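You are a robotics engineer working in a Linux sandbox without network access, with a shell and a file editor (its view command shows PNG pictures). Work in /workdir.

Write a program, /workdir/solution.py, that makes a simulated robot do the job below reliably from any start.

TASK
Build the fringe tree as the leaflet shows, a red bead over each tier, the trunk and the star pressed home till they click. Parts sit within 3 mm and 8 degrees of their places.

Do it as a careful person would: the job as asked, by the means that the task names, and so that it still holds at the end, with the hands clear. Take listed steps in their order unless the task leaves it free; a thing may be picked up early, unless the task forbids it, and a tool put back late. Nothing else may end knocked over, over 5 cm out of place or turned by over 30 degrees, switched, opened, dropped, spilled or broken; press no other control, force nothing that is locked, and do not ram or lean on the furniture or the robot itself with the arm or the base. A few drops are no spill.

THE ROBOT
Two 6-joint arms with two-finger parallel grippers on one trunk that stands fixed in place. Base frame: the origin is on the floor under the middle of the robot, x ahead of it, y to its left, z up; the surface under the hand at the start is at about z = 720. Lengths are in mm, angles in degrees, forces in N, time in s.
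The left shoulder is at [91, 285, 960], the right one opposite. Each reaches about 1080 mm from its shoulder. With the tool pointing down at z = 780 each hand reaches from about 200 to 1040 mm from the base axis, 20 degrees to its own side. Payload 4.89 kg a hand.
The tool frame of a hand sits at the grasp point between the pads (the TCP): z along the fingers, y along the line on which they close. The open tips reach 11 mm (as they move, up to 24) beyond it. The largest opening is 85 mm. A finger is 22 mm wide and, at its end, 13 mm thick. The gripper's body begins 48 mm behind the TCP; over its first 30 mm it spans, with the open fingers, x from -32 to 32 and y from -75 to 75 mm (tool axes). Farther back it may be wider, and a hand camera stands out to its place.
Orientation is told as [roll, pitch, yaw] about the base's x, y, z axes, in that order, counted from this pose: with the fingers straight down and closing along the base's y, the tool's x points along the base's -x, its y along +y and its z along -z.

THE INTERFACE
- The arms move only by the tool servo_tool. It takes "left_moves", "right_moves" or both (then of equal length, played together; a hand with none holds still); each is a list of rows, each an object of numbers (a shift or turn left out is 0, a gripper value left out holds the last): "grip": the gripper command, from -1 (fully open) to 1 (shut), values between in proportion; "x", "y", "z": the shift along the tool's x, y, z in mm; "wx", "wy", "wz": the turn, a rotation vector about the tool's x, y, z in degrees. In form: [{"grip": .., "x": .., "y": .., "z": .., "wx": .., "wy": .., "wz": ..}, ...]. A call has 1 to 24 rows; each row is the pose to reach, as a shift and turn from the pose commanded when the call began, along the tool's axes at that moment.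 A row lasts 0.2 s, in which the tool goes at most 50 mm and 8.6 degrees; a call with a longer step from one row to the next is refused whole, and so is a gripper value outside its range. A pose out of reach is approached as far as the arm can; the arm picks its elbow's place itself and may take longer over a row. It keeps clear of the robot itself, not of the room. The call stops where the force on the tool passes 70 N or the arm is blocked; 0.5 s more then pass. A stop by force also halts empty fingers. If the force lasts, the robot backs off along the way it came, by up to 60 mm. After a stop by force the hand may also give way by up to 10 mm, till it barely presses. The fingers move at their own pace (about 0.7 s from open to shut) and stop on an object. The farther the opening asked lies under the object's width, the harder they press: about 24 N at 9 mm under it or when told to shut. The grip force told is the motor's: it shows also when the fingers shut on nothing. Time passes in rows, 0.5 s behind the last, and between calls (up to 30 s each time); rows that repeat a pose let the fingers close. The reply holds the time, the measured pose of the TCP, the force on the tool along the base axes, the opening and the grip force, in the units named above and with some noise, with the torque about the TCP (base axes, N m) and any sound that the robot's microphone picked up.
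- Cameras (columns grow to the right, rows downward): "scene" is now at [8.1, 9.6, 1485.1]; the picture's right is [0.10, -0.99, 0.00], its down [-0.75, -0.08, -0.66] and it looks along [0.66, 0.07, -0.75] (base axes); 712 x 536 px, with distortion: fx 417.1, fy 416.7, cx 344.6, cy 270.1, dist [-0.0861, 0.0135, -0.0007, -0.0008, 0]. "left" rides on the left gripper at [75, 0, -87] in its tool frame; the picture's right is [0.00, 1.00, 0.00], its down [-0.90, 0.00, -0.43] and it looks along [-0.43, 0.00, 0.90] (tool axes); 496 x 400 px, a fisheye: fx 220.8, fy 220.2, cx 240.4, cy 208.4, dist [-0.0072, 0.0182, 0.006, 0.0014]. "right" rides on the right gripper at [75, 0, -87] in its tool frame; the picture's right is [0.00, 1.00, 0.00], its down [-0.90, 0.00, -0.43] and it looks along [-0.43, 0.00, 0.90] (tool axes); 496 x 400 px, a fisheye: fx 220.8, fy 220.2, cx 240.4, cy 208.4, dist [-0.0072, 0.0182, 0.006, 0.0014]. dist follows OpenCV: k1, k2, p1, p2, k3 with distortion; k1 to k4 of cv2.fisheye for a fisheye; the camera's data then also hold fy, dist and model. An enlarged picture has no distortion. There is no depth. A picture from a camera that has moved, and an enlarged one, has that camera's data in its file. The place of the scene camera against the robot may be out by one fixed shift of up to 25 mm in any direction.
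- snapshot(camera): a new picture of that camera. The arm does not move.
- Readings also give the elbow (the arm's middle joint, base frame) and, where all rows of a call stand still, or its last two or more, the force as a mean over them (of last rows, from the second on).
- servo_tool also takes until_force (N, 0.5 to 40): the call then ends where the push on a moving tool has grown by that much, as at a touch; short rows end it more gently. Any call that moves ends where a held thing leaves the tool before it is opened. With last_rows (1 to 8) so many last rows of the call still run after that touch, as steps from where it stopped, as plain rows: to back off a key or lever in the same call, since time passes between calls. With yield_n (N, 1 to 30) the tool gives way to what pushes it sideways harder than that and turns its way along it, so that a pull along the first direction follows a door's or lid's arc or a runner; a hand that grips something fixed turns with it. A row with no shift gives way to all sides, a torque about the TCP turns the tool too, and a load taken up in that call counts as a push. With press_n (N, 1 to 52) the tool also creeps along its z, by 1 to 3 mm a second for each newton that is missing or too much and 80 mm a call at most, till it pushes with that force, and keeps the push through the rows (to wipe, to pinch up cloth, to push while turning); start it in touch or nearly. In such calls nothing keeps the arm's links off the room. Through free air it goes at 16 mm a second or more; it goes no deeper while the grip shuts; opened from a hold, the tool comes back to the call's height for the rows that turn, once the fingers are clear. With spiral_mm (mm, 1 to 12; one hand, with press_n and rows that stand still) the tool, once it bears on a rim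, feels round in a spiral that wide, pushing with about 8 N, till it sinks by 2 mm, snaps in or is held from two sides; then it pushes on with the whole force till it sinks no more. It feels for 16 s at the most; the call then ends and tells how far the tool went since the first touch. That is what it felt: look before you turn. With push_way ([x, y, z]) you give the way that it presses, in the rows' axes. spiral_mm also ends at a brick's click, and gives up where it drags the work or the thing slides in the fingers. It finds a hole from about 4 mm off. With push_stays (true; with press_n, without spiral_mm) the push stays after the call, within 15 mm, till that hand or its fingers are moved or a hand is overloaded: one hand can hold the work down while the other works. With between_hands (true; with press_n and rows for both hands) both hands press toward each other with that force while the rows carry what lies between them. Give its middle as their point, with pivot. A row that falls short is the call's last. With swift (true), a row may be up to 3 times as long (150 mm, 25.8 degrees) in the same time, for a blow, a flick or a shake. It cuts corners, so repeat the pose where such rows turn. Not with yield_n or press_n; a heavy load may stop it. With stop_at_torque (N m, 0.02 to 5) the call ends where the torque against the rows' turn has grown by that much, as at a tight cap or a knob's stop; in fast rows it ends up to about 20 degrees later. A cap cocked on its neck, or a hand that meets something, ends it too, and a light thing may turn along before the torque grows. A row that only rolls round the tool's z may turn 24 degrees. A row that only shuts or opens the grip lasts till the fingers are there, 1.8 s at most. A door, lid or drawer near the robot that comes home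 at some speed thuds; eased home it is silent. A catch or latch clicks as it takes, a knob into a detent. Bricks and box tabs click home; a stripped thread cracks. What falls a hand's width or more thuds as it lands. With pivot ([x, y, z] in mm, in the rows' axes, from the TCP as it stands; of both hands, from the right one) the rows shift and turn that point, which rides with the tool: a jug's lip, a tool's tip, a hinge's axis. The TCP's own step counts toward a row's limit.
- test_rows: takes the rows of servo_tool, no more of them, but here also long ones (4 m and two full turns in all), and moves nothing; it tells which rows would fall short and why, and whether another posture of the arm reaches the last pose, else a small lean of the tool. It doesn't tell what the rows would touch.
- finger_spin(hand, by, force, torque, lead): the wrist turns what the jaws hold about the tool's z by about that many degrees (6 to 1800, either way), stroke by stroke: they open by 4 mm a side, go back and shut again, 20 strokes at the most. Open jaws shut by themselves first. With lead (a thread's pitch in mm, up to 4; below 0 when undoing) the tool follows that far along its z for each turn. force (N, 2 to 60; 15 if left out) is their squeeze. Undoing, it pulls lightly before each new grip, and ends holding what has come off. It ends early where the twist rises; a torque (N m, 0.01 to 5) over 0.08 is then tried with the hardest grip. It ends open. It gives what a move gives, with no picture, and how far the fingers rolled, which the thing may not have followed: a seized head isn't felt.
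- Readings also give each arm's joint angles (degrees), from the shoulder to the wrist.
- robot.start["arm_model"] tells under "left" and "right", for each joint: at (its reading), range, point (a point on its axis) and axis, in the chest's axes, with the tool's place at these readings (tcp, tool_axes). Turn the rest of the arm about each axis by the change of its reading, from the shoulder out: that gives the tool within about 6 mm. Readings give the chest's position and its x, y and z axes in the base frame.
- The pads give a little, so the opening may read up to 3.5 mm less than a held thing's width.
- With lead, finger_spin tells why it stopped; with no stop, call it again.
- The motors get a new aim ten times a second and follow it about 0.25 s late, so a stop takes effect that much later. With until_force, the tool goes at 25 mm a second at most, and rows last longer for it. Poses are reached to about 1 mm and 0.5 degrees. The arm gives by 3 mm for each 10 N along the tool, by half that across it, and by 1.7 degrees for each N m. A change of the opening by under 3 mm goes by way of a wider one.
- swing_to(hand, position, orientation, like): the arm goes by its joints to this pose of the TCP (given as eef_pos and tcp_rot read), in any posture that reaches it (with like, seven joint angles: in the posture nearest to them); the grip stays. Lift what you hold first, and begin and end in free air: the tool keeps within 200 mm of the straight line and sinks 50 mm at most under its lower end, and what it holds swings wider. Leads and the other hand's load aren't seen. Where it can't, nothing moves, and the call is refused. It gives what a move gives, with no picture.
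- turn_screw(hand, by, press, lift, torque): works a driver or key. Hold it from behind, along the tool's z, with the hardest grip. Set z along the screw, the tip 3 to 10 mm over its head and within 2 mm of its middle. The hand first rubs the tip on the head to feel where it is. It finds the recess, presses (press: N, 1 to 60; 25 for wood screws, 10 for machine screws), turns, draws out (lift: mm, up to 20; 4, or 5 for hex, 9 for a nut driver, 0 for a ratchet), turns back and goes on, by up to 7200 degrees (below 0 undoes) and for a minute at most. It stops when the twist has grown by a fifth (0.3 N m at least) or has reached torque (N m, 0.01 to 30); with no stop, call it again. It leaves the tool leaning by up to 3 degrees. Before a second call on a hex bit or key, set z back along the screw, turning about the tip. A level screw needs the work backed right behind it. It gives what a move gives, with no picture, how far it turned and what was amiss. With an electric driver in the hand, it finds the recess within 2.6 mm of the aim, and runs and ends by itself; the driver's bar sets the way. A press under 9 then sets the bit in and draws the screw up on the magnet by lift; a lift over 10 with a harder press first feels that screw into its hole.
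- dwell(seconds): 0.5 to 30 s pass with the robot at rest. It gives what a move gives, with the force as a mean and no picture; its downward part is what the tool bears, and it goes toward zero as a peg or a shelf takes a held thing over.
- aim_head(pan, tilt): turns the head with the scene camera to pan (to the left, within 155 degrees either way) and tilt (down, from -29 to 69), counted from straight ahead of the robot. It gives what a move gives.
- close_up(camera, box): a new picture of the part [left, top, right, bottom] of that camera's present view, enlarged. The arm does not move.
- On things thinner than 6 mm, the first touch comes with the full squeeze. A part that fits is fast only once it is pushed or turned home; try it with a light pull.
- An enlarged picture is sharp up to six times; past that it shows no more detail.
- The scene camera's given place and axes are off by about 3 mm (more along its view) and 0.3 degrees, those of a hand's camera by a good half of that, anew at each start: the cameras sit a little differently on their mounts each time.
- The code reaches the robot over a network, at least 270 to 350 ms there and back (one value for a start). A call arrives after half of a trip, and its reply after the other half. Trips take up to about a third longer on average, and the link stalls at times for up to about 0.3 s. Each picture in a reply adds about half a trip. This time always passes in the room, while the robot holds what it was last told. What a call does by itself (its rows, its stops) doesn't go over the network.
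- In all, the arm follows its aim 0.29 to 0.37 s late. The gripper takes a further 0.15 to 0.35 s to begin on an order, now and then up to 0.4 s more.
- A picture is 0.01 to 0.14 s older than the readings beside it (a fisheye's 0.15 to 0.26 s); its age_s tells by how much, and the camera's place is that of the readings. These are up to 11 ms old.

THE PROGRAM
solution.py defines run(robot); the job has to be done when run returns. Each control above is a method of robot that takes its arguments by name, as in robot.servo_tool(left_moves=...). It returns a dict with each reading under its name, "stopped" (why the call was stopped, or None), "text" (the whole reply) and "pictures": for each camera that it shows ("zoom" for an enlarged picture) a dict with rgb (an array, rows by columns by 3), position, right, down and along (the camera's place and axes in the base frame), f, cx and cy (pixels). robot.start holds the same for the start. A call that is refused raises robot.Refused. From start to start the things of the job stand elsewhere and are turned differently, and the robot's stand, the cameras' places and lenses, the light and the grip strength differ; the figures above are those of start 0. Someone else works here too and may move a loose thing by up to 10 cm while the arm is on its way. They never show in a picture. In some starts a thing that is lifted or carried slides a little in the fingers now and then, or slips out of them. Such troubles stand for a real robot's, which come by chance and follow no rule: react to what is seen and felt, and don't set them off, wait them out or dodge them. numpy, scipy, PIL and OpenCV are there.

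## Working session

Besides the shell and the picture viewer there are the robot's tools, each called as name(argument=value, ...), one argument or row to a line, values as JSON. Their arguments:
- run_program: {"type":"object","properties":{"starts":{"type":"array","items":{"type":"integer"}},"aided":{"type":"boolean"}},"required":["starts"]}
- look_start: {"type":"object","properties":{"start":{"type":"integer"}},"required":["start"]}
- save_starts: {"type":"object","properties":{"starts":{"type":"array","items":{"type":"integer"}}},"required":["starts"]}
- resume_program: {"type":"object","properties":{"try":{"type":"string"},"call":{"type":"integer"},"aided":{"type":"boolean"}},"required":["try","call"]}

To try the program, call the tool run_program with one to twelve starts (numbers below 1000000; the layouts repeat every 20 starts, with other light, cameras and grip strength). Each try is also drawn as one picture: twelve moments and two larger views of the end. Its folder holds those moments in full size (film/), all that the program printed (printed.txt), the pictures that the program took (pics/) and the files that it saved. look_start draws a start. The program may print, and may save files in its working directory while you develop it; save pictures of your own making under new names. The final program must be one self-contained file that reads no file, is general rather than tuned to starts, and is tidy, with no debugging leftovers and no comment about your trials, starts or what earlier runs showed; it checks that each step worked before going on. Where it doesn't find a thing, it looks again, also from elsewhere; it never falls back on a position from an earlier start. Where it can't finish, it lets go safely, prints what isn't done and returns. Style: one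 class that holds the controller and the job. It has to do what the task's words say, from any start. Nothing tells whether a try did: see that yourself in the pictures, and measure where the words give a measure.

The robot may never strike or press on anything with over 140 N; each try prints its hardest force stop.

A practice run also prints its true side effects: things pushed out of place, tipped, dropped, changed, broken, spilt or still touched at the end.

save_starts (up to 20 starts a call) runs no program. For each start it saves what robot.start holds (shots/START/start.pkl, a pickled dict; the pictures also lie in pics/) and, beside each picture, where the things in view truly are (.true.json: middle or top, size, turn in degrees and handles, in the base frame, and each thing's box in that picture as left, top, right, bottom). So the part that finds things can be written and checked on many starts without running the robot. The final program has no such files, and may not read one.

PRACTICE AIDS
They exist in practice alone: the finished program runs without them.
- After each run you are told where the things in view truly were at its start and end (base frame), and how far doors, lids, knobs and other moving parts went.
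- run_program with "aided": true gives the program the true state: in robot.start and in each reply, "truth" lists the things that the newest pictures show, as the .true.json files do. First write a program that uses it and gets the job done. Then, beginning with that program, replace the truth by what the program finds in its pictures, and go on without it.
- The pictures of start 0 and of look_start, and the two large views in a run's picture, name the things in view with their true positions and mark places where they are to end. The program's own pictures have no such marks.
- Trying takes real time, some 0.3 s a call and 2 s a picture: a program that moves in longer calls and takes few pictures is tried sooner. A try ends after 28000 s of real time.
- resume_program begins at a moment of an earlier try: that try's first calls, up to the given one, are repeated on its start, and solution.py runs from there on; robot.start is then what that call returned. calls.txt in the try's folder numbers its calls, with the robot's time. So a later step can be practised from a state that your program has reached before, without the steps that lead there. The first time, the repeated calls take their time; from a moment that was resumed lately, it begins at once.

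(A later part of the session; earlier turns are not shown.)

run_program(
  starts=[40,41,42,43,44,45,46,47,48,49,50,52],
  aided=true,
)

```text
start 40: the program ran to its end; ended at 683 s after 333 calls; force stops 0; side effects: none; picture: runs/020_start40/film.png
truly, at the start (base frame, mm): tree stand middle [543.0, 151.0, 743.0], turned 165.0 degrees; largest fringe tier middle [713.0, 34.0, 744.0], turned 86.0 degrees; spacer bead middle [562.0, 281.0, 727.0], turned -162.0 degrees; large fringe tier middle [723.0, 221.0, 742.0], turned 47.0 degrees; spacer bead middle [437.0, 297.0, 727.0], turned 3.0 degrees; medium fringe tier middle [453.0, -21.0, 740.0], turned -76.0 degrees; spacer bead middle [753.0, 436.0, 727.0], turned -37.0 degrees; small fringe tier middle [635.0, 418.0, 738.0], turned 132.0 degrees; spacer bead middle [524.0, 406.0, 727.0], turned 92.0 degrees; smallest fringe tier middle [401.0, -136.0, 736.0], turned -179.0 degrees; spacer bead middle [513.0, 351.0, 727.0], turned 69.0 degrees; tree trunk middle [826.0, -186.0, 832.0], turned -64.0 degrees; wooden star middle [754.0, -221.0, 779.0], turned -64.0 degrees; trunk holder middle [790.0, -203.0, 740.0], turned -64.0 degrees; blue cord arch middle [665.0, 621.0, 770.0], turned 0.0 degrees; green cord arch middle [665.0, 665.0, 784.0], turned 0.0 degrees
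truly, at the end (base frame, mm): tree stand middle [542.0, 152.0, 743.0], turned 165.0 degrees; largest fringe tier middle [542.0, 152.0, 794.0], turned 96.0 degrees; spacer bead middle [542.0, 152.0, 826.0], turned -159.0 degrees; large fringe tier middle [542.0, 153.0, 823.0], turned 37.0 degrees; spacer bead middle [542.0, 153.0, 853.0], turned 3.0 degrees; medium fringe tier middle [542.0, 152.0, 852.0], turned -77.0 degrees; spacer bead middle [542.0, 153.0, 933.0], turned -94.0 degrees; small fringe tier middle [542.0, 152.0, 881.0], turned 103.0 degrees; spacer bead middle [542.0, 152.0, 907.0], turned 89.0 degrees; smallest fringe tier middle [542.0, 153.0, 910.0], turned 176.0 degrees; spacer bead middle [542.0, 153.0, 880.0], turned 110.0 degrees; tree trunk middle [542.0, 152.0, 848.0], turned 16.0 degrees; wooden star middle [542.0, 152.0, 973.0], turned -70.0 degrees; orange cord arch middle [665.0, 709.0, 798.0], turned 0.0 degrees; green cord arch middle [665.0, 665.0, 784.0], turned 0.0 degrees; blue cord arch middle [665.0, 621.0, 770.0], turned 0.0 degrees

start 41: the program ran to its end; ended at 688 s after 324 calls; force stops 0; side effects: none; picture: runs/020_start41/film.png
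truly, at the start (base frame, mm): tree stand middle [582.0, -63.0, 743.0], turned -172.0 degrees; largest fringe tier middle [865.0, -71.0, 744.0], turned 62.0 degrees; spacer bead middle [522.0, 124.0, 727.0], turned -34.0 degrees; large fringe tier middle [618.0, 139.0, 742.0], turned -172.0 degrees; spacer bead middle [465.0, 69.0, 727.0], turned -37.0 degrees; medium fringe tier middle [336.0, -102.0, 740.0], turned -14.0 degrees; spacer bead middle [500.0, 301.0, 727.0], turned -133.0 degrees; small fringe tier middle [682.0, 301.0, 738.0], turned -172.0 degrees; spacer bead middle [483.0, 200.0, 727.0], turned -14.0 degrees; smallest fringe tier middle [473.0, -219.0, 736.0], turned 21.0 degrees; spacer bead middle [462.0, 135.0, 727.0], turned 65.0 degrees; tree trunk middle [656.0, -308.0, 832.0], turned -97.0 degrees; wooden star middle [576.0, -298.0, 779.0], turned -97.0 degrees; tree leaflet middle [879.0, 260.0, 853.0], turned -90.0 degrees; trunk holder middle [616.0, -303.0, 740.0], turned -97.0 degrees; blue cord arch middle [615.0, 521.0, 770.0], turned 0.0 degrees
truly, at the end (base frame, mm): tree stand middle [582.0, -63.0, 743.0], turned -172.0 degrees; largest fringe tier middle [582.0, -63.0, 794.0], turned 63.0 degrees; spacer bead middle [582.0, -63.0, 853.0], turned -29.0 degrees; large fringe tier middle [582.0, -63.0, 823.0], turned -172.0 degrees; spacer bead middle [582.0, -63.0, 826.0], turned -33.0 degrees; medium fringe tier middle [581.0, -63.0, 852.0], turned -14.0 degrees; spacer bead middle [582.0, -63.0, 933.0], turned -129.0 degrees; small fringe tier middle [581.0, -63.0, 881.0], turned 157.0 degrees; spacer bead middle [581.0, -64.0, 907.0], turned -65.0 degrees; smallest fringe tier middle [582.0, -63.0, 910.0], turned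 21.0 degrees; spacer bead middle [582.0, -63.0, 880.0], turned 135.0 degrees; tree trunk middle [582.0, -63.0, 848.0], turned -108.0 degrees; wooden star middle [582.0, -63.0, 973.0], turned -100.0 degrees; orange cord arch middle [615.0, 609.0, 798.0], turned 0.0 degrees; green cord arch middle [615.0, 565.0, 784.0], turned 0.0 degrees; blue cord arch middle [615.0, 521.0, 770.0], turned 0.0 degrees
the bead is not where it was

start 42: the program ran to its end; ended at 690 s after 322 calls; force stops 0; side effects: none; picture: runs/020_start42/film.png
truly, at the start (base frame, mm): tree stand middle [533.0, 101.0, 743.0], turned 72.0 degrees; largest fringe tier middle [787.0, -120.0, 744.0], turned -97.0 degrees; spacer bead middle [769.0, -16.0, 727.0], turned -29.0 degrees; large fringe tier middle [719.0, 140.0, 742.0], turned 41.0 degrees; spacer bead middle [743.0, 397.0, 727.0], turned 159.0 degrees; medium fringe tier middle [613.0, -143.0, 740.0], turned 132.0 degrees; spacer bead middle [658.0, -40.0, 727.0], turned -145.0 degrees; small fringe tier middle [668.0, 298.0, 738.0], turned -174.0 degrees; spacer bead middle [471.0, 223.0, 727.0], turned 26.0 degrees; smallest fringe tier middle [425.0, -246.0, 736.0], turned -98.0 degrees; spacer bead middle [553.0, 371.0, 727.0], turned 46.0 degrees; tree trunk middle [666.0, -330.0, 832.0], turned -56.0 degrees; wooden star middle [600.0, -376.0, 779.0], turned -56.0 degrees; trunk holder middle [633.0, -353.0, 740.0], turned -56.0 degrees; tree leaflet middle [929.0, 260.0, 853.0], turned -90.0 degrees; blue cord arch middle [665.0, 521.0, 770.0], turned 0.0 degrees
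truly, at the end (base frame, mm): tree stand middle [533.0, 102.0, 743.0], turned 72.0 degrees; largest fringe tier middle [533.0, 102.0, 794.0], turned -96.0 degrees; spacer bead middle [533.0, 101.0, 880.0], turned -31.0 degrees; large fringe tier middle [533.0, 102.0, 823.0], turned 27.0 degrees; spacer bead middle [533.0, 101.0, 933.0], turned 161.0 degrees; medium fringe tier middle [533.0, 102.0, 852.0], turned 133.0 degrees; spacer bead middle [533.0, 102.0, 853.0], turned -143.0 degrees; small fringe tier middle [533.0, 101.0, 881.0], turned 135.0 degrees; spacer bead middle [533.0, 102.0, 826.0], turned 34.0 degrees; smallest fringe tier middle [533.0, 102.0, 910.0], turned -98.0 degrees; spacer bead middle [533.0, 101.0, 907.0], turned 6.0 degrees; tree trunk middle [533.0, 102.0, 848.0], turned -86.0 degrees; wooden star middle [533.0, 102.0, 973.0], turned 100.0 degrees; orange cord arch middle [665.0, 609.0, 798.0], turned 0.0 degrees; green cord arch middle [665.0, 565.0, 784.0], turned 0.0 degrees; blue cord arch middle [665.0, 521.0, 770.0], turned 0.0 degrees

start 43: the program ran to its end; ended at 690 s after 320 calls; force stops 0; side effects: none; picture: runs/020_start43/film.png
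truly, at the start (base frame, mm): tree stand middle [666.0, -56.0, 743.0], turned -85.0 degrees; largest fringe tier middle [710.0, -232.0, 744.0], turned -92.0 degrees; spacer bead middle [534.0, 290.0, 727.0], turned -116.0 degrees; large fringe tier middle [763.0, 179.0, 742.0], turned 67.0 degrees; spacer bead middle [589.0, 225.0, 727.0], turned 60.0 degrees; medium fringe tier middle [497.0, -151.0, 740.0], turned -164.0 degrees; spacer bead middle [625.0, 371.0, 727.0], turned 70.0 degrees; small fringe tier middle [829.0, -88.0, 738.0], turned 143.0 degrees; spacer bead middle [757.0, 67.0, 727.0], turned 80.0 degrees; smallest fringe tier middle [482.0, -383.0, 736.0], turned 106.0 degrees; spacer bead middle [450.0, -54.0, 727.0], turned 124.0 degrees; tree trunk middle [791.0, -383.0, 832.0], turned -104.0 degrees; wooden star middle [713.0, -364.0, 779.0], turned -104.0 degrees; trunk holder middle [752.0, -374.0, 740.0], turned -104.0 degrees; blue cord arch middle [715.0, 471.0, 770.0], turned 0.0 degrees; green cord arch middle [715.0, 515.0, 784.0], turned 0.0 degrees
truly, at the end (base frame, mm): tree stand middle [667.0, -56.0, 743.0], turned -85.0 degrees; largest fringe tier middle [667.0, -55.0, 794.0], turned -93.0 degrees; spacer bead middle [666.0, -56.0, 880.0], turned -116.0 degrees; large fringe tier middle [667.0, -55.0, 823.0], turned 47.0 degrees; spacer bead middle [666.0, -56.0, 907.0], turned 60.0 degrees; medium fringe tier middle [667.0, -55.0, 852.0], turned -173.0 degrees; spacer bead middle [667.0, -56.0, 933.0], turned -1.0 degrees; small fringe tier middle [667.0, -55.0, 881.0], turned 144.0 degrees; spacer bead middle [666.0, -56.0, 853.0], turned 78.0 degrees; smallest fringe tier middle [667.0, -56.0, 910.0], turned 105.0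 degrees; spacer bead middle [667.0, -56.0, 826.0], turned 129.0 degrees; tree trunk middle [667.0, -56.0, 848.0], turned -94.0 degrees; wooden star middle [667.0, -56.0, 973.0], turned -90.0 degrees; orange cord arch middle [715.0, 559.0, 798.0], turned 0.0 degrees; green cord arch middle [715.0, 515.0, 784.0], turned 0.0 degrees; blue cord arch middle [715.0, 471.0, 770.0], turned 0.0 degrees
the medium tier did not reach its seat

start 44: the program ran to its end; ended at 682 s after 315 calls; force stops 0; side effects: none; picture: runs/020_start44/film.png
truly, at the start (base frame, mm): tree stand middle [525.0, -56.0, 743.0], turned -87.0 degrees; largest fringe tier middle [720.0, -182.0, 744.0], turned -15.0 degrees; spacer bead middle [412.0, 75.0, 727.0], turned -26.0 degrees; large fringe tier middle [622.0, 115.0, 742.0], turned 122.0 degrees; spacer bead middle [685.0, -19.0, 727.0], turned -165.0 degrees; medium fringe tier middle [560.0, -202.0, 740.0], turned 179.0 degrees; spacer bead middle [371.0, -239.0, 727.0], turned 28.0 degrees; small fringe tier middle [627.0, 298.0, 738.0], turned 134.0 degrees; spacer bead middle [467.0, 256.0, 727.0], turned -25.0 degrees; smallest fringe tier middle [365.0, -34.0, 736.0], turned 168.0 degrees; spacer bead middle [357.0, 106.0, 727.0], turned -113.0 degrees; tree trunk middle [642.0, -337.0, 832.0], turned -95.0 degrees; wooden star middle [562.0, -329.0, 779.0], turned -95.0 degrees; trunk holder middle [602.0, -333.0, 740.0], turned -95.0 degrees; tree leaflet middle [831.0, 202.0, 853.0], turned -90.0 degrees; blue cord arch middle [565.0, 471.0, 770.0], turned 0.0 degrees
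truly, at the end (base frame, mm): tree stand middle [524.0, -56.0, 743.0], turned -87.0 degrees; largest fringe tier middle [524.0, -55.0, 794.0], turned 36.0 degrees; spacer bead middle [523.0, -55.0, 826.0], turned -17.0 degrees; large fringe tier middle [523.0, -56.0, 823.0], turned 102.0 degrees; spacer bead middle [523.0, -56.0, 853.0], turned -162.0 degrees; medium fringe tier middle [523.0, -56.0, 852.0], turned 141.0 degrees; spacer bead middle [524.0, -56.0, 907.0], turned 4.0 degrees; small fringe tier middle [524.0, -55.0, 881.0], turned 129.0 degrees; spacer bead middle [524.0, -56.0, 933.0], turned 53.0 degrees; smallest fringe tier middle [524.0, -56.0, 910.0], turned 168.0 degrees; spacer bead middle [524.0, -56.0, 880.0], turned -85.0 degrees; tree trunk middle [524.0, -56.0, 848.0], turned -106.0 degrees; wooden star middle [524.0, -56.0, 973.0], turned -100.0 degrees; orange cord arch middle [565.0, 559.0, 798.0], turned 0.0 degrees; green cord arch middle [565.0, 515.0, 784.0], turned 0.0 degrees; blue cord arch middle [565.0, 471.0, 770.0], turned 0.0 degrees

start 45: the program ran to its end; ended at 707 s after 328 calls; force stops 0; side effects: none; picture: runs/020_start45/film.png
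truly, at the start (base frame, mm): tree stand middle [563.0, -60.0, 743.0], turned -175.0 degrees; largest fringe tier middle [753.0, -125.0, 744.0], turned 133.0 degrees; spacer bead middle [510.0, 407.0, 727.0], turned 156.0 degrees; large fringe tier middle [690.0, 165.0, 742.0], turned 113.0 degrees; spacer bead middle [582.0, 218.0, 727.0], turned -93.0 degrees; medium fringe tier middle [498.0, -342.0, 740.0], turned 92.0 degrees; spacer bead middle [585.0, 72.0, 727.0], turned -108.0 degrees; small fringe tier middle [742.0, 336.0, 738.0], turned -108.0 degrees; spacer bead middle [671.0, 35.0, 727.0], turned -34.0 degrees; smallest fringe tier middle [626.0, -426.0, 736.0], turned -125.0 degrees; spacer bead middle [593.0, 370.0, 727.0], turned 93.0 degrees; tree trunk middle [709.0, -276.0, 832.0], turned -64.0 degrees; wooden star middle [637.0, -311.0, 779.0], turned -64.0 degrees; trunk holder middle [673.0, -293.0, 740.0], turned -64.0 degrees; tree leaflet middle [929.0, 260.0, 853.0], turned -90.0 degrees; blue cord arch middle [665.0, 521.0, 770.0], turned 0.0 degrees
truly, at the end (base frame, mm): tree stand middle [564.0, -59.0, 743.0], turned -175.0 degrees; largest fringe tier middle [564.0, -59.0, 794.0], turned 163.0 degrees; spacer bead middle [564.0, -60.0, 933.0], turned 85.0 degrees; large fringe tier middle [564.0, -59.0, 823.0], turned 112.0 degrees; spacer bead middle [564.0, -59.0, 880.0], turned -94.0 degrees; medium fringe tier middle [564.0, -59.0, 852.0], turned 91.0 degrees; spacer bead middle [564.0, -59.0, 826.0], turned -127.0 degrees; small fringe tier middle [564.0, -60.0, 881.0], turned -109.0 degrees; spacer bead middle [564.0, -59.0, 853.0], turned -47.0 degrees; smallest fringe tier middle [563.0, -59.0, 910.0], turned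 -129.0 degrees; spacer bead middle [563.0, -59.0, 907.0], turned 22.0 degrees; tree trunk middle [564.0, -59.0, 848.0], turned -105.0 degrees; wooden star middle [564.0, -59.0, 973.0], turned -100.0 degrees; orange cord arch middle [665.0, 609.0, 798.0], turned 0.0 degrees; green cord arch middle [665.0, 565.0, 784.0], turned 0.0 degrees; blue cord arch middle [665.0, 521.0, 770.0], turned 0.0 degrees

start 46: the program ran to its end; ended at 694 s after 339 calls; force stops 0; side effects: none; picture: runs/020_start46/film.png
truly, at the start (base frame, mm): tree stand middle [528.0, 10.0, 743.0], turned -81.0 degrees; largest fringe tier middle [721.0, -14.0, 744.0], turned 95.0 degrees; spacer bead middle [487.0, 277.0, 727.0], turned -89.0 degrees; large fringe tier middle [626.0, 214.0, 742.0], turned 137.0 degrees; spacer bead middle [437.0, 292.0, 727.0], turned -179.0 degrees; medium fringe tier middle [480.0, -153.0, 740.0], turned 70.0 degrees; spacer bead middle [464.0, 127.0, 727.0], turned -120.0 degrees; small fringe tier middle [547.0, 397.0, 738.0], turned -134.0 degrees; spacer bead middle [420.0, 413.0, 727.0], turned -72.0 degrees; smallest fringe tier middle [674.0, -138.0, 736.0], turned 90.0 degrees; spacer bead middle [344.0, 62.0, 727.0], turned -53.0 degrees; tree trunk middle [718.0, -288.0, 832.0], turned -124.0 degrees; wooden star middle [652.0, -243.0, 779.0], turned -124.0 degrees; tree leaflet middle [829.0, 310.0, 853.0], turned -90.0 degrees; trunk holder middle [685.0, -266.0, 740.0], turned -124.0 degrees; blue cord arch middle [565.0, 571.0, 770.0], turned 0.0 degrees
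truly, at the end (base frame, mm): tree stand middle [527.0, 10.0, 743.0], turned -81.0 degrees; largest fringe tier middle [528.0, 10.0, 794.0], turned 116.0 degrees; spacer bead middle [528.0, 11.0, 880.0], turned -67.0 degrees; large fringe tier middle [527.0, 11.0, 823.0], turned 97.0 degrees; spacer bead middle [527.0, 11.0, 907.0], turned -129.0 degrees; medium fringe tier middle [527.0, 11.0, 852.0], turned 67.0 degrees; spacer bead middle [527.0, 10.0, 826.0], turned -113.0 degrees; small fringe tier middle [528.0, 10.0, 881.0], turned 176.0 degrees; spacer bead middle [528.0, 11.0, 933.0], turned -11.0 degrees; smallest fringe tier middle [527.0, 11.0, 910.0], turned 141.0 degrees; spacer bead middle [528.0, 10.0, 853.0], turned -54.0 degrees; tree trunk middle [527.0, 10.0, 848.0], turned -113.0 degrees; wooden star middle [527.0, 10.0, 973.0], turned -90.0 degrees; orange cord arch middle [565.0, 659.0, 798.0], turned 0.0 degrees; green cord arch middle [565.0, 615.0, 784.0], turned 0.0 degrees; blue cord arch middle [565.0, 571.0, 770.0], turned 0.0 degrees
the bead is not where it was

start 47: the program ran to its end; ended at 692 s after 331 calls; force stops 0; side effects: none; picture: runs/020_start47/film.png
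truly, at the start (base frame, mm): tree stand middle [604.0, -30.0, 743.0], turned 173.0 degrees; largest fringe tier middle [851.0, -139.0, 744.0], turned 100.0 degrees; spacer bead middle [702.0, 313.0, 727.0], turned 93.0 degrees; large fringe tier middle [643.0, 185.0, 742.0], turned 160.0 degrees; spacer bead middle [753.0, 271.0, 727.0], turned 4.0 degrees; medium fringe tier middle [570.0, -190.0, 740.0], turned -31.0 degrees; spacer bead middle [465.0, -10.0, 727.0], turned 138.0 degrees; small fringe tier middle [698.0, 403.0, 738.0], turned 107.0 degrees; spacer bead middle [480.0, 114.0, 727.0], turned 10.0 degrees; smallest fringe tier middle [505.0, -323.0, 736.0], turned 32.0 degrees; spacer bead middle [522.0, 163.0, 727.0], turned 146.0 degrees; tree trunk middle [763.0, -342.0, 832.0], turned -102.0 degrees; wooden star middle [685.0, -325.0, 779.0], turned -102.0 degrees; trunk holder middle [724.0, -333.0, 740.0], turned -102.0 degrees; tree leaflet middle [932.0, 266.0, 853.0], turned -90.0 degrees; blue cord arch middle [665.0, 521.0, 770.0], turned 0.0 degrees
truly, at the end (base frame, mm): tree stand middle [604.0, -29.0, 743.0], turned 173.0 degrees; largest fringe tier middle [603.0, -28.0, 794.0], turned 100.0 degrees; spacer bead middle [604.0, -29.0, 907.0], turned 63.0 degrees; large fringe tier middle [604.0, -28.0, 823.0], turned 161.0 degrees; spacer bead middle [605.0, -28.0, 933.0], turned -26.0 degrees; medium fringe tier middle [604.0, -28.0, 852.0], turned -31.0 degrees; spacer bead middle [604.0, -28.0, 826.0], turned 134.0 degrees; small fringe tier middle [604.0, -29.0, 881.0], turned 77.0 degrees; spacer bead middle [604.0, -29.0, 880.0], turned 29.0 degrees; smallest fringe tier middle [605.0, -29.0, 910.0], turned 32.0 degrees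; spacer bead middle [604.0, -28.0, 853.0], turned 144.0 degrees; tree trunk middle [604.0, -29.0, 848.0], turned -92.0 degrees; wooden star middle [604.0, -29.0, 973.0], turned -90.0 degrees; orange cord arch middle [665.0, 609.0, 798.0], turned 0.0 degrees; green cord arch middle [665.0, 565.0, 784.0], turned 0.0 degrees; blue cord arch middle [665.0, 521.0, 770.0], turned 0.0 degrees

start 48: the program ran to its end; ended at 689 s after 324 calls; force stops 0; side effects: none; picture: runs/020_start48/film.png
truly, at the start (base frame, mm): tree stand middle [597.0, 72.0, 743.0], turned -83.0 degrees; largest fringe tier middle [863.0, -69.0, 744.0], turned -99.0 degrees; spacer bead middle [596.0, -169.0, 727.0], turned 12.0 degrees; large fringe tier middle [610.0, 234.0, 742.0], turned -12.0 degrees; spacer bead middle [709.0, 199.0, 727.0], turned 17.0 degrees; medium fringe tier middle [583.0, -84.0, 740.0], turned 2.0 degrees; spacer bead middle [476.0, 71.0, 727.0], turned -129.0 degrees; small fringe tier middle [712.0, 398.0, 738.0], turned -71.0 degrees; spacer bead middle [495.0, 19.0, 727.0], turned 133.0 degrees; smallest fringe tier middle [799.0, -373.0, 736.0], turned 33.0 degrees; spacer bead middle [444.0, 254.0, 727.0], turned 90.0 degrees; tree trunk middle [680.0, -262.0, 832.0], turned -108.0 degrees; wooden star middle [604.0, -238.0, 779.0], turned -108.0 degrees; trunk holder middle [642.0, -250.0, 740.0], turned -108.0 degrees; tree leaflet middle [916.0, 256.0, 853.0], turned -86.0 degrees
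truly, at the end (base frame, mm): tree stand middle [597.0, 72.0, 743.0], turned -83.0 degrees; largest fringe tier middle [597.0, 73.0, 794.0], turned -99.0 degrees; spacer bead middle [597.0, 73.0, 933.0], turned 19.0 degrees; large fringe tier middle [596.0, 72.0, 823.0], turned -12.0 degrees; spacer bead middle [596.0, 73.0, 853.0], turned 17.0 degrees; medium fringe tier middle [597.0, 72.0, 852.0], turned 2.0 degrees; spacer bead middle [596.0, 73.0, 826.0], turned -115.0 degrees; small fringe tier middle [597.0, 73.0, 881.0], turned -71.0 degrees; spacer bead middle [597.0, 72.0, 880.0], turned 151.0 degrees; smallest fringe tier middle [597.0, 73.0, 910.0], turned 34.0 degrees; spacer bead middle [597.0, 73.0, 907.0], turned 130.0 degrees; tree trunk middle [597.0, 72.0, 848.0], turned -90.0 degrees; wooden star middle [597.0, 72.0, 973.0], turned 12.0 degrees; orange cord arch middle [665.0, 659.0, 798.0], turned 0.0 degrees; green cord arch middle [665.0, 615.0, 784.0], turned 0.0 degrees; blue cord arch middle [665.0, 571.0, 770.0], turned 0.0 degrees
the star slipped out of the fingers

start 49: the program ran to its end; ended at 721 s after 347 calls; force stops 0; side effects: none; picture: runs/020_start49/film.png
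truly, at the start (base frame, mm): tree stand middle [525.0, 100.0, 743.0], turned -90.0 degrees; largest fringe tier middle [713.0, 13.0, 744.0], turned -81.0 degrees; spacer bead middle [339.0, 302.0, 727.0], turned -52.0 degrees; large fringe tier middle [621.0, 257.0, 742.0], turned 111.0 degrees; spacer bead middle [306.0, 201.0, 727.0], turned -38.0 degrees; medium fringe tier middle [454.0, -51.0, 740.0], turned 146.0 degrees; spacer bead middle [370.0, 106.0, 727.0], turned -124.0 degrees; small fringe tier middle [380.0, 437.0, 738.0], turned -140.0 degrees; spacer bead middle [434.0, 302.0, 727.0], turned -165.0 degrees; smallest fringe tier middle [283.0, -131.0, 736.0], turned 123.0 degrees; spacer bead middle [467.0, 217.0, 727.0], turned -163.0 degrees; tree trunk middle [589.0, -222.0, 832.0], turned -116.0 degrees; wooden star middle [517.0, -187.0, 779.0], turned -116.0 degrees; tree leaflet middle [829.0, 360.0, 853.0], turned -90.0 degrees; trunk holder middle [553.0, -204.0, 740.0], turned -116.0 degrees; blue cord arch middle [565.0, 621.0, 770.0], turned 0.0 degrees
truly, at the end (base frame, mm): tree stand middle [526.0, 100.0, 743.0], turned -90.0 degrees; largest fringe tier middle [526.0, 100.0, 794.0], turned -80.0 degrees; spacer bead middle [525.0, 101.0, 933.0], turned -41.0 degrees; large fringe tier middle [526.0, 100.0, 823.0], turned 65.0 degrees; spacer bead middle [526.0, 101.0, 907.0], turned -37.0 degrees; medium fringe tier middle [526.0, 101.0, 852.0], turned 147.0 degrees; spacer bead middle [526.0, 100.0, 853.0], turned -131.0 degrees; small fringe tier middle [526.0, 101.0, 881.0], turned -148.0 degrees; spacer bead middle [526.0, 101.0, 880.0], turned 147.0 degrees; smallest fringe tier middle [526.0, 101.0, 910.0], turned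 123.0 degrees; spacer bead middle [525.0, 100.0, 826.0], turned -157.0 degrees; tree trunk middle [526.0, 100.0, 848.0], turned -95.0 degrees; wooden star middle [526.0, 100.0, 973.0], turned -80.0 degrees; orange cord arch middle [565.0, 709.0, 798.0], turned 0.0 degrees; green cord arch middle [565.0, 665.0, 784.0], turned 0.0 degrees; blue cord arch middle [565.0, 621.0, 770.0], turned 0.0 degrees

start 50: the program ran to its end; ended at 718 s after 358 calls; force stops 0; side effects: none; picture: runs/020_start50/film.png
truly, at the start (base frame, mm): tree stand middle [356.0, 246.0, 743.0], turned -108.0 degrees; largest fringe tier middle [791.0, -4.0, 744.0], turned 155.0 degrees; spacer bead middle [505.0, 91.0, 727.0], turned -90.0 degrees; large fringe tier middle [679.0, 172.0, 742.0], turned 8.0 degrees; spacer bead middle [547.0, 117.0, 727.0], turned 10.0 degrees; medium fringe tier middle [509.0, -53.0, 740.0], turned 47.0 degrees; spacer bead middle [637.0, -8.0, 727.0], turned -165.0 degrees; small fringe tier middle [580.0, 446.0, 738.0], turned 78.0 degrees; spacer bead middle [555.0, 296.0, 727.0], turned 46.0 degrees; smallest fringe tier middle [697.0, -148.0, 736.0], turned 180.0 degrees; spacer bead middle [528.0, 249.0, 727.0], turned 92.0 degrees; tree trunk middle [615.0, -295.0, 832.0], turned -121.0 degrees; wooden star middle [546.0, -254.0, 779.0], turned -121.0 degrees; tree leaflet middle [865.0, 324.0, 853.0], turned -89.0 degrees; trunk holder middle [581.0, -274.0, 740.0], turned -121.0 degrees; blue cord arch middle [615.0, 571.0, 770.0], turned 0.0 degrees
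truly, at the end (base frame, mm): tree stand middle [356.0, 246.0, 743.0], turned -108.0 degrees; largest fringe tier middle [356.0, 246.0, 794.0], turned 155.0 degrees; spacer bead middle [355.0, 246.0, 880.0], turned -75.0 degrees; large fringe tier middle [356.0, 247.0, 823.0], turned 29.0 degrees; spacer bead middle [356.0, 245.0, 907.0], turned 28.0 degrees; medium fringe tier middle [356.0, 246.0, 852.0], turned 47.0 degrees; spacer bead middle [356.0, 245.0, 933.0], turned -158.0 degrees; small fringe tier middle [355.0, 246.0, 881.0], turned 78.0 degrees; spacer bead middle [356.0, 246.0, 853.0], turned 2.0 degrees; smallest fringe tier middle [355.0, 246.0, 910.0], turned -179.0 degrees; spacer bead middle [356.0, 246.0, 826.0], turned 96.0 degrees; tree trunk middle [356.0, 246.0, 848.0], turned -68.0 degrees; wooden star middle [356.0, 246.0, 973.0], turned -50.0 degrees; orange cord arch middle [615.0, 659.0, 798.0], turned 0.0 degrees; green cord arch middle [615.0, 615.0, 784.0], turned 0.0 degrees; blue cord arch middle [615.0, 571.0, 770.0], turned 0.0 degrees

start 52: the program ran to its end; ended at 704 s after 342 calls; force stops 0; side effects: none; picture: runs/020_start52/film.png
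truly, at the start (base frame, mm): tree stand middle [598.0, 110.0, 743.0], turned 6.0 degrees; largest fringe tier middle [581.0, -105.0, 744.0], turned -90.0 degrees; spacer bead middle [733.0, 150.0, 727.0], turned -40.0 degrees; large fringe tier middle [376.0, 375.0, 742.0], turned -33.0 degrees; spacer bead middle [457.0, 129.0, 727.0], turned -43.0 degrees; medium fringe tier middle [303.0, -125.0, 740.0], turned -116.0 degrees; spacer bead middle [449.0, -56.0, 727.0], turned -98.0 degrees; small fringe tier middle [631.0, 353.0, 738.0], turned -118.0 degrees; spacer bead middle [521.0, 336.0, 727.0], turned 67.0 degrees; smallest fringe tier middle [891.0, -134.0, 736.0], turned -45.0 degrees; spacer bead middle [478.0, 180.0, 727.0], turned -99.0 degrees; tree trunk middle [631.0, -243.0, 832.0], turned -81.0 degrees; wooden star middle [552.0, -255.0, 779.0], turned -81.0 degrees; tree leaflet middle [867.0, 348.0, 853.0], turned -89.0 degrees; trunk holder middle [591.0, -249.0, 740.0], turned -81.0 degrees; blue cord arch middle [615.0, 621.0, 770.0], turned 0.0 degrees
truly, at the end (base frame, mm): tree stand middle [598.0, 110.0, 743.0], turned 6.0 degrees; largest fringe tier middle [598.0, 111.0, 794.0], turned -81.0 degrees; spacer bead middle [598.0, 110.0, 880.0], turned 153.0 degrees; large fringe tier middle [598.0, 111.0, 823.0], turned -33.0 degrees; spacer bead middle [598.0, 110.0, 853.0], turned -48.0 degrees; medium fringe tier middle [598.0, 111.0, 852.0], turned -116.0 degrees; spacer bead middle [598.0, 110.0, 907.0], turned -161.0 degrees; small fringe tier middle [598.0, 110.0, 881.0], turned -157.0 degrees; spacer bead middle [597.0, 111.0, 933.0], turned 77.0 degrees; smallest fringe tier middle [598.0, 110.0, 910.0], turned -46.0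 degrees; spacer bead middle [598.0, 110.0, 826.0], turned -101.0 degrees; tree trunk middle [598.0, 110.0, 848.0], turned -82.0 degrees; wooden star middle [598.0, 110.0, 973.0], turned -80.0 degrees; orange cord arch middle [615.0, 709.0, 798.0], turned 0.0 degrees; green cord arch middle [615.0, 665.0, 784.0], turned 0.0 degrees; blue cord arch middle [615.0, 621.0, 770.0], turned 0.0 degrees
```

```bash
cd /workdir && ls && wc -l core.py dev.py && sed -n 1,330p core.py
```

```text
an.py
base.py
core.py
core_v1.py
core_v2.py
core_v3.py
dev.py
drop.py
e1.py
ed.py
exp.py
fits.py
lg.sh
mont.py
pics
runs
seg.py
shots
solution.py
start0
stats.py
t12.py
t2.py
t3.py
t4.py
t5.py
t6.py
t_b.py
t_mc.py
t_mc2.py
t_plan.py
t_rec.py
t_sits.py
t_st.py
t_survey.py
tr.py
 1302 core.py
  149 dev.py
 1451 total
"""Builds the fringe tree: trunk, five tiers with a bead over each, and the star.

The scene camera maps the table; a hand camera measures each part by fitting its
outline, on the table and again in the fingers. Parts are held with the hand
leaning, so that the trunk passes in front of the gripper while a part is led
all the way down to its seat.
"""
import collections
import itertools

import cv2
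import numpy as np
from scipy import ndimage
from scipy.spatial.transform import Rotation

HANDS = {'left': 1, 'right': -1}
UP = np.array([0., 0., 1.])
LEVEL = np.eye(3)
TOOL_DOWN = np.diag([-1., 1., -1.])
CAMERA_PLACE = np.array([75., 0., -87.])
CAMERA_AXES = np.array([[0., 1., 0.], [-.9026, 0., -.4304], [-.4304, 0., .9026]])
SHUT = 0.
ATTEMPTS = 7
TALLEST = 270
GRID = (10, 10, 30)

# The kit, in mm. A part's origin is the lower end of its bore or foot.
TIERS = {'largest tier': (66., 48.), 'large tier': (57., 44.), 'medium tier': (48., 40.),
         'small tier': (39., 36.), 'smallest tier': (30., 33.)}
HUB, BEAD = 12., 15.
STAND_TOP, HOLDER_TOP = 46., 30.
FOOT, COLLAR_TOP, SHOULDER, TRUNK = 24., 64., 201.5, 212.
ORDER = ['trunk', *itertools.chain(*((tier, 'bead') for tier in TIERS)), 'star']

# Colours as log(red / green), log(blue / green) against the table's grey.
COLOURS = {'red': (1.1, -.15), 'tan': (.25, -.35), 'green': (-.35, -.45), 'brown': (.45, -.45),
           'yellow': (.25, -1.2), 'plaster': (.04, -.08)}

# The hand as spheres (x, y, z, radius) in tool axes, without its fingertips and with a margin at its sides.
HAND_MARGIN = 12
HAND_BODY = np.array(
    [(0, side * y, z, r) for side in (-1, 1)
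     for y, z, r in ((42, -20, 14), (70, -38, 17), (72, -62, 17), (68, -86, 17), (20, -35, 20), (20, -70, 27))]
    + [(0, 0, z, 40) for z in (-110, -150, -190)]
    + [(-40, 0, -98, 21), (-40, 0, -122, 21), (84, 0, -104, 23), (55, 0, -116, 10)], float)


def lathe(*profile):
    """Points on the rings (radius, z) of a convex turned body."""
    angle = np.linspace(0, 2 * np.pi, 60, endpoint=False)
    return np.vstack([np.column_stack([r * np.cos(angle), r * np.sin(angle), np.full(60, z)])
                      for r, z in profile])


def star_point(index):
    """The corners of one of the star's five points."""
    angle = np.radians(72 * index + np.array([-36, 0, 36, 0]))
    radius = np.array([13.3, 28, 13.3, 0])
    return np.array([(r * np.sin(a), y, 31 + r * np.cos(a)) for r, a in zip(radius, angle) for y in (-6, 6)])


# A shape is a list of convex pieces (points, colour, 1 for a solid or -1 for a hole).
SHAPES = {
    'stand': [(lathe((56.2, 0)), 'plaster', 1)],
    'bead': [(lathe((7, 0), (9.2, 2.6), (10.1, 5.8), (10.1, 9.2), (9.2, 12.4), (7, BEAD)), 'red', 1),
             (lathe((4.55, BEAD - 1.1)), 'red', -1)],
    'trunk': [(lathe((4, 0), (5, 1), (5, FOOT)), 'brown', 1), (lathe((9, FOOT), (9, COLLAR_TOP)), 'brown', 1)]
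    + [(lathe((4, low), (4, high)), 'brown', 1) for low, high in ((COLLAR_TOP, 140), (140, SHOULDER))]
    + [(lathe((2.5, SHOULDER), (2.5, TRUNK - 1.4), (1.3, TRUNK)), 'brown', 1)],
    'star': [(star_point(i), 'yellow', 1) for i in range(5)] + [(lathe((8, 0), (8, 11.5), (5, 17)), 'yellow', 1)],
    **{name: [(lathe((12.5, 2), (12.5, HUB - 1.4), (11.1, HUB)), 'tan', 1),
              (lathe((15, 0), (radius, HUB - height + 1)), 'green', 1)]
       for name, (radius, height) in TIERS.items()},
}
SHAPES['fallen bead'], SHAPES['fallen trunk'] = SHAPES['bead'], SHAPES['trunk']
SHAPES['fallen star'] = [(points[:, [1, 0, 2]], colour, sign) for points, colour, sign in SHAPES['star']]

# For each part: its width between the pads, which close along its y, the lean of the fingers against its z,
# and the x and z of the pads' lower corner.
GRASPS = {'bead': (20.5, 50, 0, 1.2), 'fallen bead': (20.5, 50, -5.5, -7.),
          'trunk': (8., 50, 0, COLLAR_TOP + 2.5), 'fallen trunk': (8., 75, .5, COLLAR_TOP + 4),
          'star': (12., 50, 0, 19.), 'fallen star': (53.3, 65, -3.5, 25.),
          **{name: (25., 50, 0, 3.2) for name in TIERS}}

# The patch of colour that gives a kind of thing away: its ranges of red, of blue and of radius, its height on the
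# thing and how far it is in front of the axis, how far it may be off that point, and the half size of the thing.
Patch = collections.namedtuple('Patch', 'reds blues radii height front reach half')
PATCHES = {'stand': Patch((.25, .62), (-.8, -.1), (7, 26), -21, 57, 50, 120),
           'tier': Patch((-2, -.14), (-2, -.14), (8, 75), -12, 0, 35, 95),
           'bead': Patch((.62, 3), (-.45, 2), (5.5, 13), 7.5, 0, 10, 30),
           'star': Patch((0, .45), (-3, -.75), (4.5, 22), 31, 0, 15, 55),
           'trunk': Patch((.25, .62), (-.8, -.1), (5.5, 14), 44, 0, 25, 175)}

# How a thing may rest: standing, lying flat, or propped up on something.
# Each way gives the shape, its tilt, the height of its origin over the table and the spacing of the turns to try.
STANDING = [('stand', 0, STAND_TOP, 360), ('bead', 0, 0, 360), ('star', 0, HOLDER_TOP, 24),
            ('trunk', 0, HOLDER_TOP - FOOT, 360), *((name, 0, TIERS[name][1] - HUB, 360) for name in TIERS)]
LYING = [('fallen bead', 90, 10.1, 24), ('fallen trunk', 92, 11, 5), ('fallen star', 92, 8, 12), ('star', 0, 0, 24)]
PROPPED = [('star', 4, HOLDER_TOP + 3, 12), ('star', 72, 13, 12),
           ('fallen star', 92, HOLDER_TOP + 8, 12), ('fallen star', 60, 8, 12),
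           ('fallen trunk', 66, 4, 5), ('fallen trunk', 78, 5, 5), ('fallen trunk', 100, 38, 5),
           *((name, 20, TIERS[name][1] - HUB + 20, 45) for name in TIERS)]


def kind(name):
    return name.split()[-1]


def least_width(name):
    """The least opening at which the fingers may still hold a part."""
    return (BEAD if name == 'fallen bead' else GRASPS[name][0]) - 4.5


def stack_top(parts):
    """The height on the trunk up to which some parts fill it."""
    return COLLAR_TOP + sum({'tier': HUB, 'bead': BEAD}.get(kind(name), 0) for name in parts)


def treetop(parts, low=0.):
    """The shape of the bare end of the trunk and of the last part on it, down to a height."""
    top = stack_top(parts)
    pieces = [SHAPES['trunk'][-1], (lathe((4, max(top - 1, low)), (4, SHOULDER)), 'brown', 1)]
    if top > max(low + 25, COLLAR_TOP):
        points, colour, _ = SHAPES[parts[-1]][0]
        pieces.append((points + UP * (top - points[:, 2].max()), colour, 1))
    return pieces


def unit(vector):
    return vector / np.linalg.norm(vector, axis=-1, keepdims=True)


def turned(vector):
    """The rotation matrix of a rotation vector in degrees."""
    return Rotation.from_rotvec(vector, degrees=True).as_matrix()


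def turn_of(matrix):
    return Rotation.from_matrix(matrix).as_rotvec(degrees=True)


def leaning(azimuth, lean):
    """Tool axes with the fingers leaning toward the azimuth and the camera on top."""
    return turned(UP * azimuth) @ turned([0, -lean, 0]) @ np.diag([1., -1., -1.])


def fingertip(opening):
    """How far the fingers reach beyond the tool's point at an opening."""
    return np.sqrt(57.15 ** 2 - (opening / 2 - 5.1) ** 2) - 32.9


def azimuth_of(axes):
    return np.degrees(np.arctan2(axes[0, 1], -axes[1, 1]))


def tilt_of(axes):
    return np.degrees(np.arccos(np.clip(axes[2, 2], -1, 1)))


class FringeTree:
    """The controller and the job."""

    def __init__(self, robot):
        self.robot = robot
        self.state = dict(robot.start)
        self.lenses = dict(robot.start['pictures'])
        self.arms = {hand: self.measure_arm(robot.start['arm_model'][hand]) for hand in HANDS}
        self.mount_error = {camera: np.zeros(6) for camera in self.lenses}
        self.grey = {camera: self.grey_of(view) for camera, view in self.lenses.items()}
        self.table = 720.
        self.things = []
        self.holder = []
        self.unknown = None
        self.room = None
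        self.stand = None
        self.calibrated = False
        self.done = []
        self.attempts = 0
        self.grasps_tried = []
        self.hand = 'right'
        self.held = None
        self.source = None
        self.shifting = False
        self.clicked = False

    # ------------------------------------------------------------------ motion

    def call(self, control, **arguments):
        reply = getattr(self.robot, control)(**arguments)
        self.state.update(reply)
        self.clicked |= 'snap' in reply['text'] or 'click' in reply['text']
        return reply

    def pose(self, hand=None):
        hand = hand or self.hand
        axes = Rotation.from_euler('xyz', self.state[hand + '_tcp_rot'], degrees=True).as_matrix() @ TOOL_DOWN
        return np.array(self.state[hand + '_eef_pos'], float), axes

    def opening(self):
        return self.state[self.hand + '_gripper_width']

    def rows_for(self, poses, opening=None):
        origin, axes = self.pose()
        rows = []
        for place, aim in poses:
            values = np.r_[axes.T @ (place - origin), turn_of(axes.T @ aim)]
            rows.append(dict(zip(('x', 'y', 'z', 'wx', 'wy', 'wz'), map(float, values))))
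            if opening is not None:
                rows[-1]['grip'] = float(np.clip(1 - opening / 42.5, -1, 1))
        return rows

    def play(self, poses, opening=None, **options):
        """Runs through the poses, a row each; tells whether the arm was stopped on the way."""
        calls = int(np.ceil(len(poses) / 22))
        for indices in np.array_split(np.arange(len(poses)), calls):
            rows = self.rows_for([poses[i] for i in indices], opening)
            stopped = self.call('servo_tool', **{self.hand + '_moves': rows}, **options)['stopped']
            if self.held and self.opening() < least_width(self.held[0]):
                name, self.held = self.held[0], None
                raise RuntimeError('the %s slipped out of the fingers' % name)
            if stopped:
                return True
        return False

    @staticmethod
    def line(start, end, speed):
        """Poses a row apart on the straight way between two poses."""
        turn = turn_of(start[1].T @ end[1])
        count = int(np.ceil(max(np.linalg.norm(end[0] - start[0]) * 5 / speed, np.linalg.norm(turn) / 7, 1e-3)))
        return [(start[0] + (end[0] - start[0]) * t, start[1] @ turned(turn * t))
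                for t in np.arange(1, count + 1) / count]

    def move(self, place, axes=None, speed=120., opening=None, **options):
        """A straight move that comes to rest; tells whether it was stopped."""
        start = self.pose()
        poses = self.line(start, (place, start[1] if axes is None else axes), speed)
        return self.play(poses + poses[-1:], opening, **options)

    def settle(self, place, axes, tolerance=.7):
        """Corrects what is left of the arm's error after a move."""
        for _ in range(3):
            now = self.pose()[0]
            if np.linalg.norm((place - now) * [1, 1, .5]) < tolerance:
                break
            self.move(now + (place - now) * .6, axes, 40)

    def set_opening(self, opening):
        self.play([self.pose()], opening)

    def swing(self, start, end, speed):
        """Poses that take the wrist round the shoulder without winding it past its stop."""
        arm = self.arms[self.hand]
        wrists = [place - axes[:, 2] * arm['hand'] - arm['base'] for place, axes in (start, end)]
        polar = np.array([(np.hypot(*wrist[:2]), np.arctan2(wrist[1], wrist[0])) for wrist in wrists])
        spin = self.winding(self.hand, *end) - self.winding(self.hand, *start)
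        rest = turn_of(start[1].T @ turned(-UP * spin) @ end[1])

        def at(t):
            axes = turned(UP * spin * t) @ start[1] @ turned(rest * t)
            radius, angle = polar[0] + (polar[1] - polar[0]) * t
            place = arm['base'] + radius * np.array([np.cos(angle), np.sin(angle), 0]) + axes[:, 2] * arm['hand']
            place[2] = start[0][2] + (end[0][2] - start[0][2]) * t
            return place, axes

        longest = np.linalg.norm(np.diff([at(t)[0] for t in np.linspace(0, 1, 11)], axis=0), axis=1).max() * 10
        count = int(np.ceil(max(longest * 5 / speed, np.hypot(spin, np.linalg.norm(rest)) / 7.5, 1e-3)))
        return [at(t) for t in np.arange(1, count + 1) / count]

    def above(self, pose, rise):
        """A pose lifted, and drawn in toward the shoulder as far as the arm's reach demands."""
        place = pose[0] + UP * rise
        inward = unit((self.arms[self.hand]['base'] - place) * [1, 1, 0])
        options = [place + inward * pull for pull in np.arange(0, rise + 1, 20)]
        return max(options, key=lambda option: min(.1, self.skeleton(self.hand, option, pose[1])[1])), pose[1]

    def route(self, place, axes, speed):
        """The lowest way up, over and down to a pose that keeps clear of everything."""
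        start, end = self.pose(), (place, axes)

        def clear(poses, margin):
            return all(self.clearance(self.hand, *pose) > margin for pose in poses)

        def tops(pose):
            margin = min(25, self.clearance(self.hand, *pose)) - 4
            lifted = [(rise, self.above(pose, rise)) for rise in range(0, 450, 45)]
            return [(rise, top, self.clearance(self.hand, *top)) for rise, top in lifted
                    if clear(self.line(pose, top, 200), margin)]

        pairs = sorted(itertools.product(tops(start), tops(end)), key=lambda pair: pair[0][0] + pair[1][0])
        for wanted in (28, 14):
            for (rise, first, gap), (drop, last, other_gap) in pairs:
                if min(gap, other_gap) > wanted and clear(self.swing(first, last, 200), wanted - 3):
                    return (self.line(start, first, speed) * (rise > 0) + self.swing(first, last, speed)
                            + self.line(last, end, speed))
        raise RuntimeError('there is no free way for the %s arm' % self.hand)

    def travel(self, place, axes, opening=None):
        poses = self.route(place, axes, 130 if self.held else 210)
        if self.play(poses + poses[-1:], opening) or np.linalg.norm(self.pose()[0] - place) > 10:
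            raise RuntimeError('the %s arm was stopped on its way' % self.hand)

    def park(self):
        """Takes the working arm up and aside, out of the scene camera's view of the table."""
        side = HANDS[self.hand]
        place = self.arms[self.hand]['base'] + [540, side * 150, 240]
        if np.linalg.norm(self.pose()[0] - place) > 15:
            self.travel(place, leaning(180 + side * 100, 0))

    def use(self, hand):
        if hand != self.hand:
            self.park()
            self.hand = hand

    # ------------------------------------------------------------------ reach and clearance

    def measure_arm(self, model):
        point, axis = np.array(model['point']), np.array(model['axis'])
        along = point - np.outer((point - point[0]) @ axis[1], axis[1])
        wrist = point[6] + axis[6] * ((point[5] - point[6]) @ axis[6])
        return {'base': point[0] + self.state['chest position'],
                'upper': np.linalg.norm(along[3] - along[1]), 'fore': np.linalg.norm(along[4] - along[3]),
                'offset': abs((point[5] - point[0]) @ axis[1]), 'link': np.linalg.norm(wrist - point[5]),
                'hand': np.linalg.norm(wrist - model['tcp'])}

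    def heading(self, hand, wrist):
        offset = min(1, self.arms[hand]['offset'] / np.hypot(*wrist[:2]))
        return np.arctan2(wrist[1], wrist[0]) + HANDS[hand] * np.arcsin(offset)

    def winding(self, hand, place, axes):
        """The tool's azimuth, counted within the one full turn that the wrist allows."""
```

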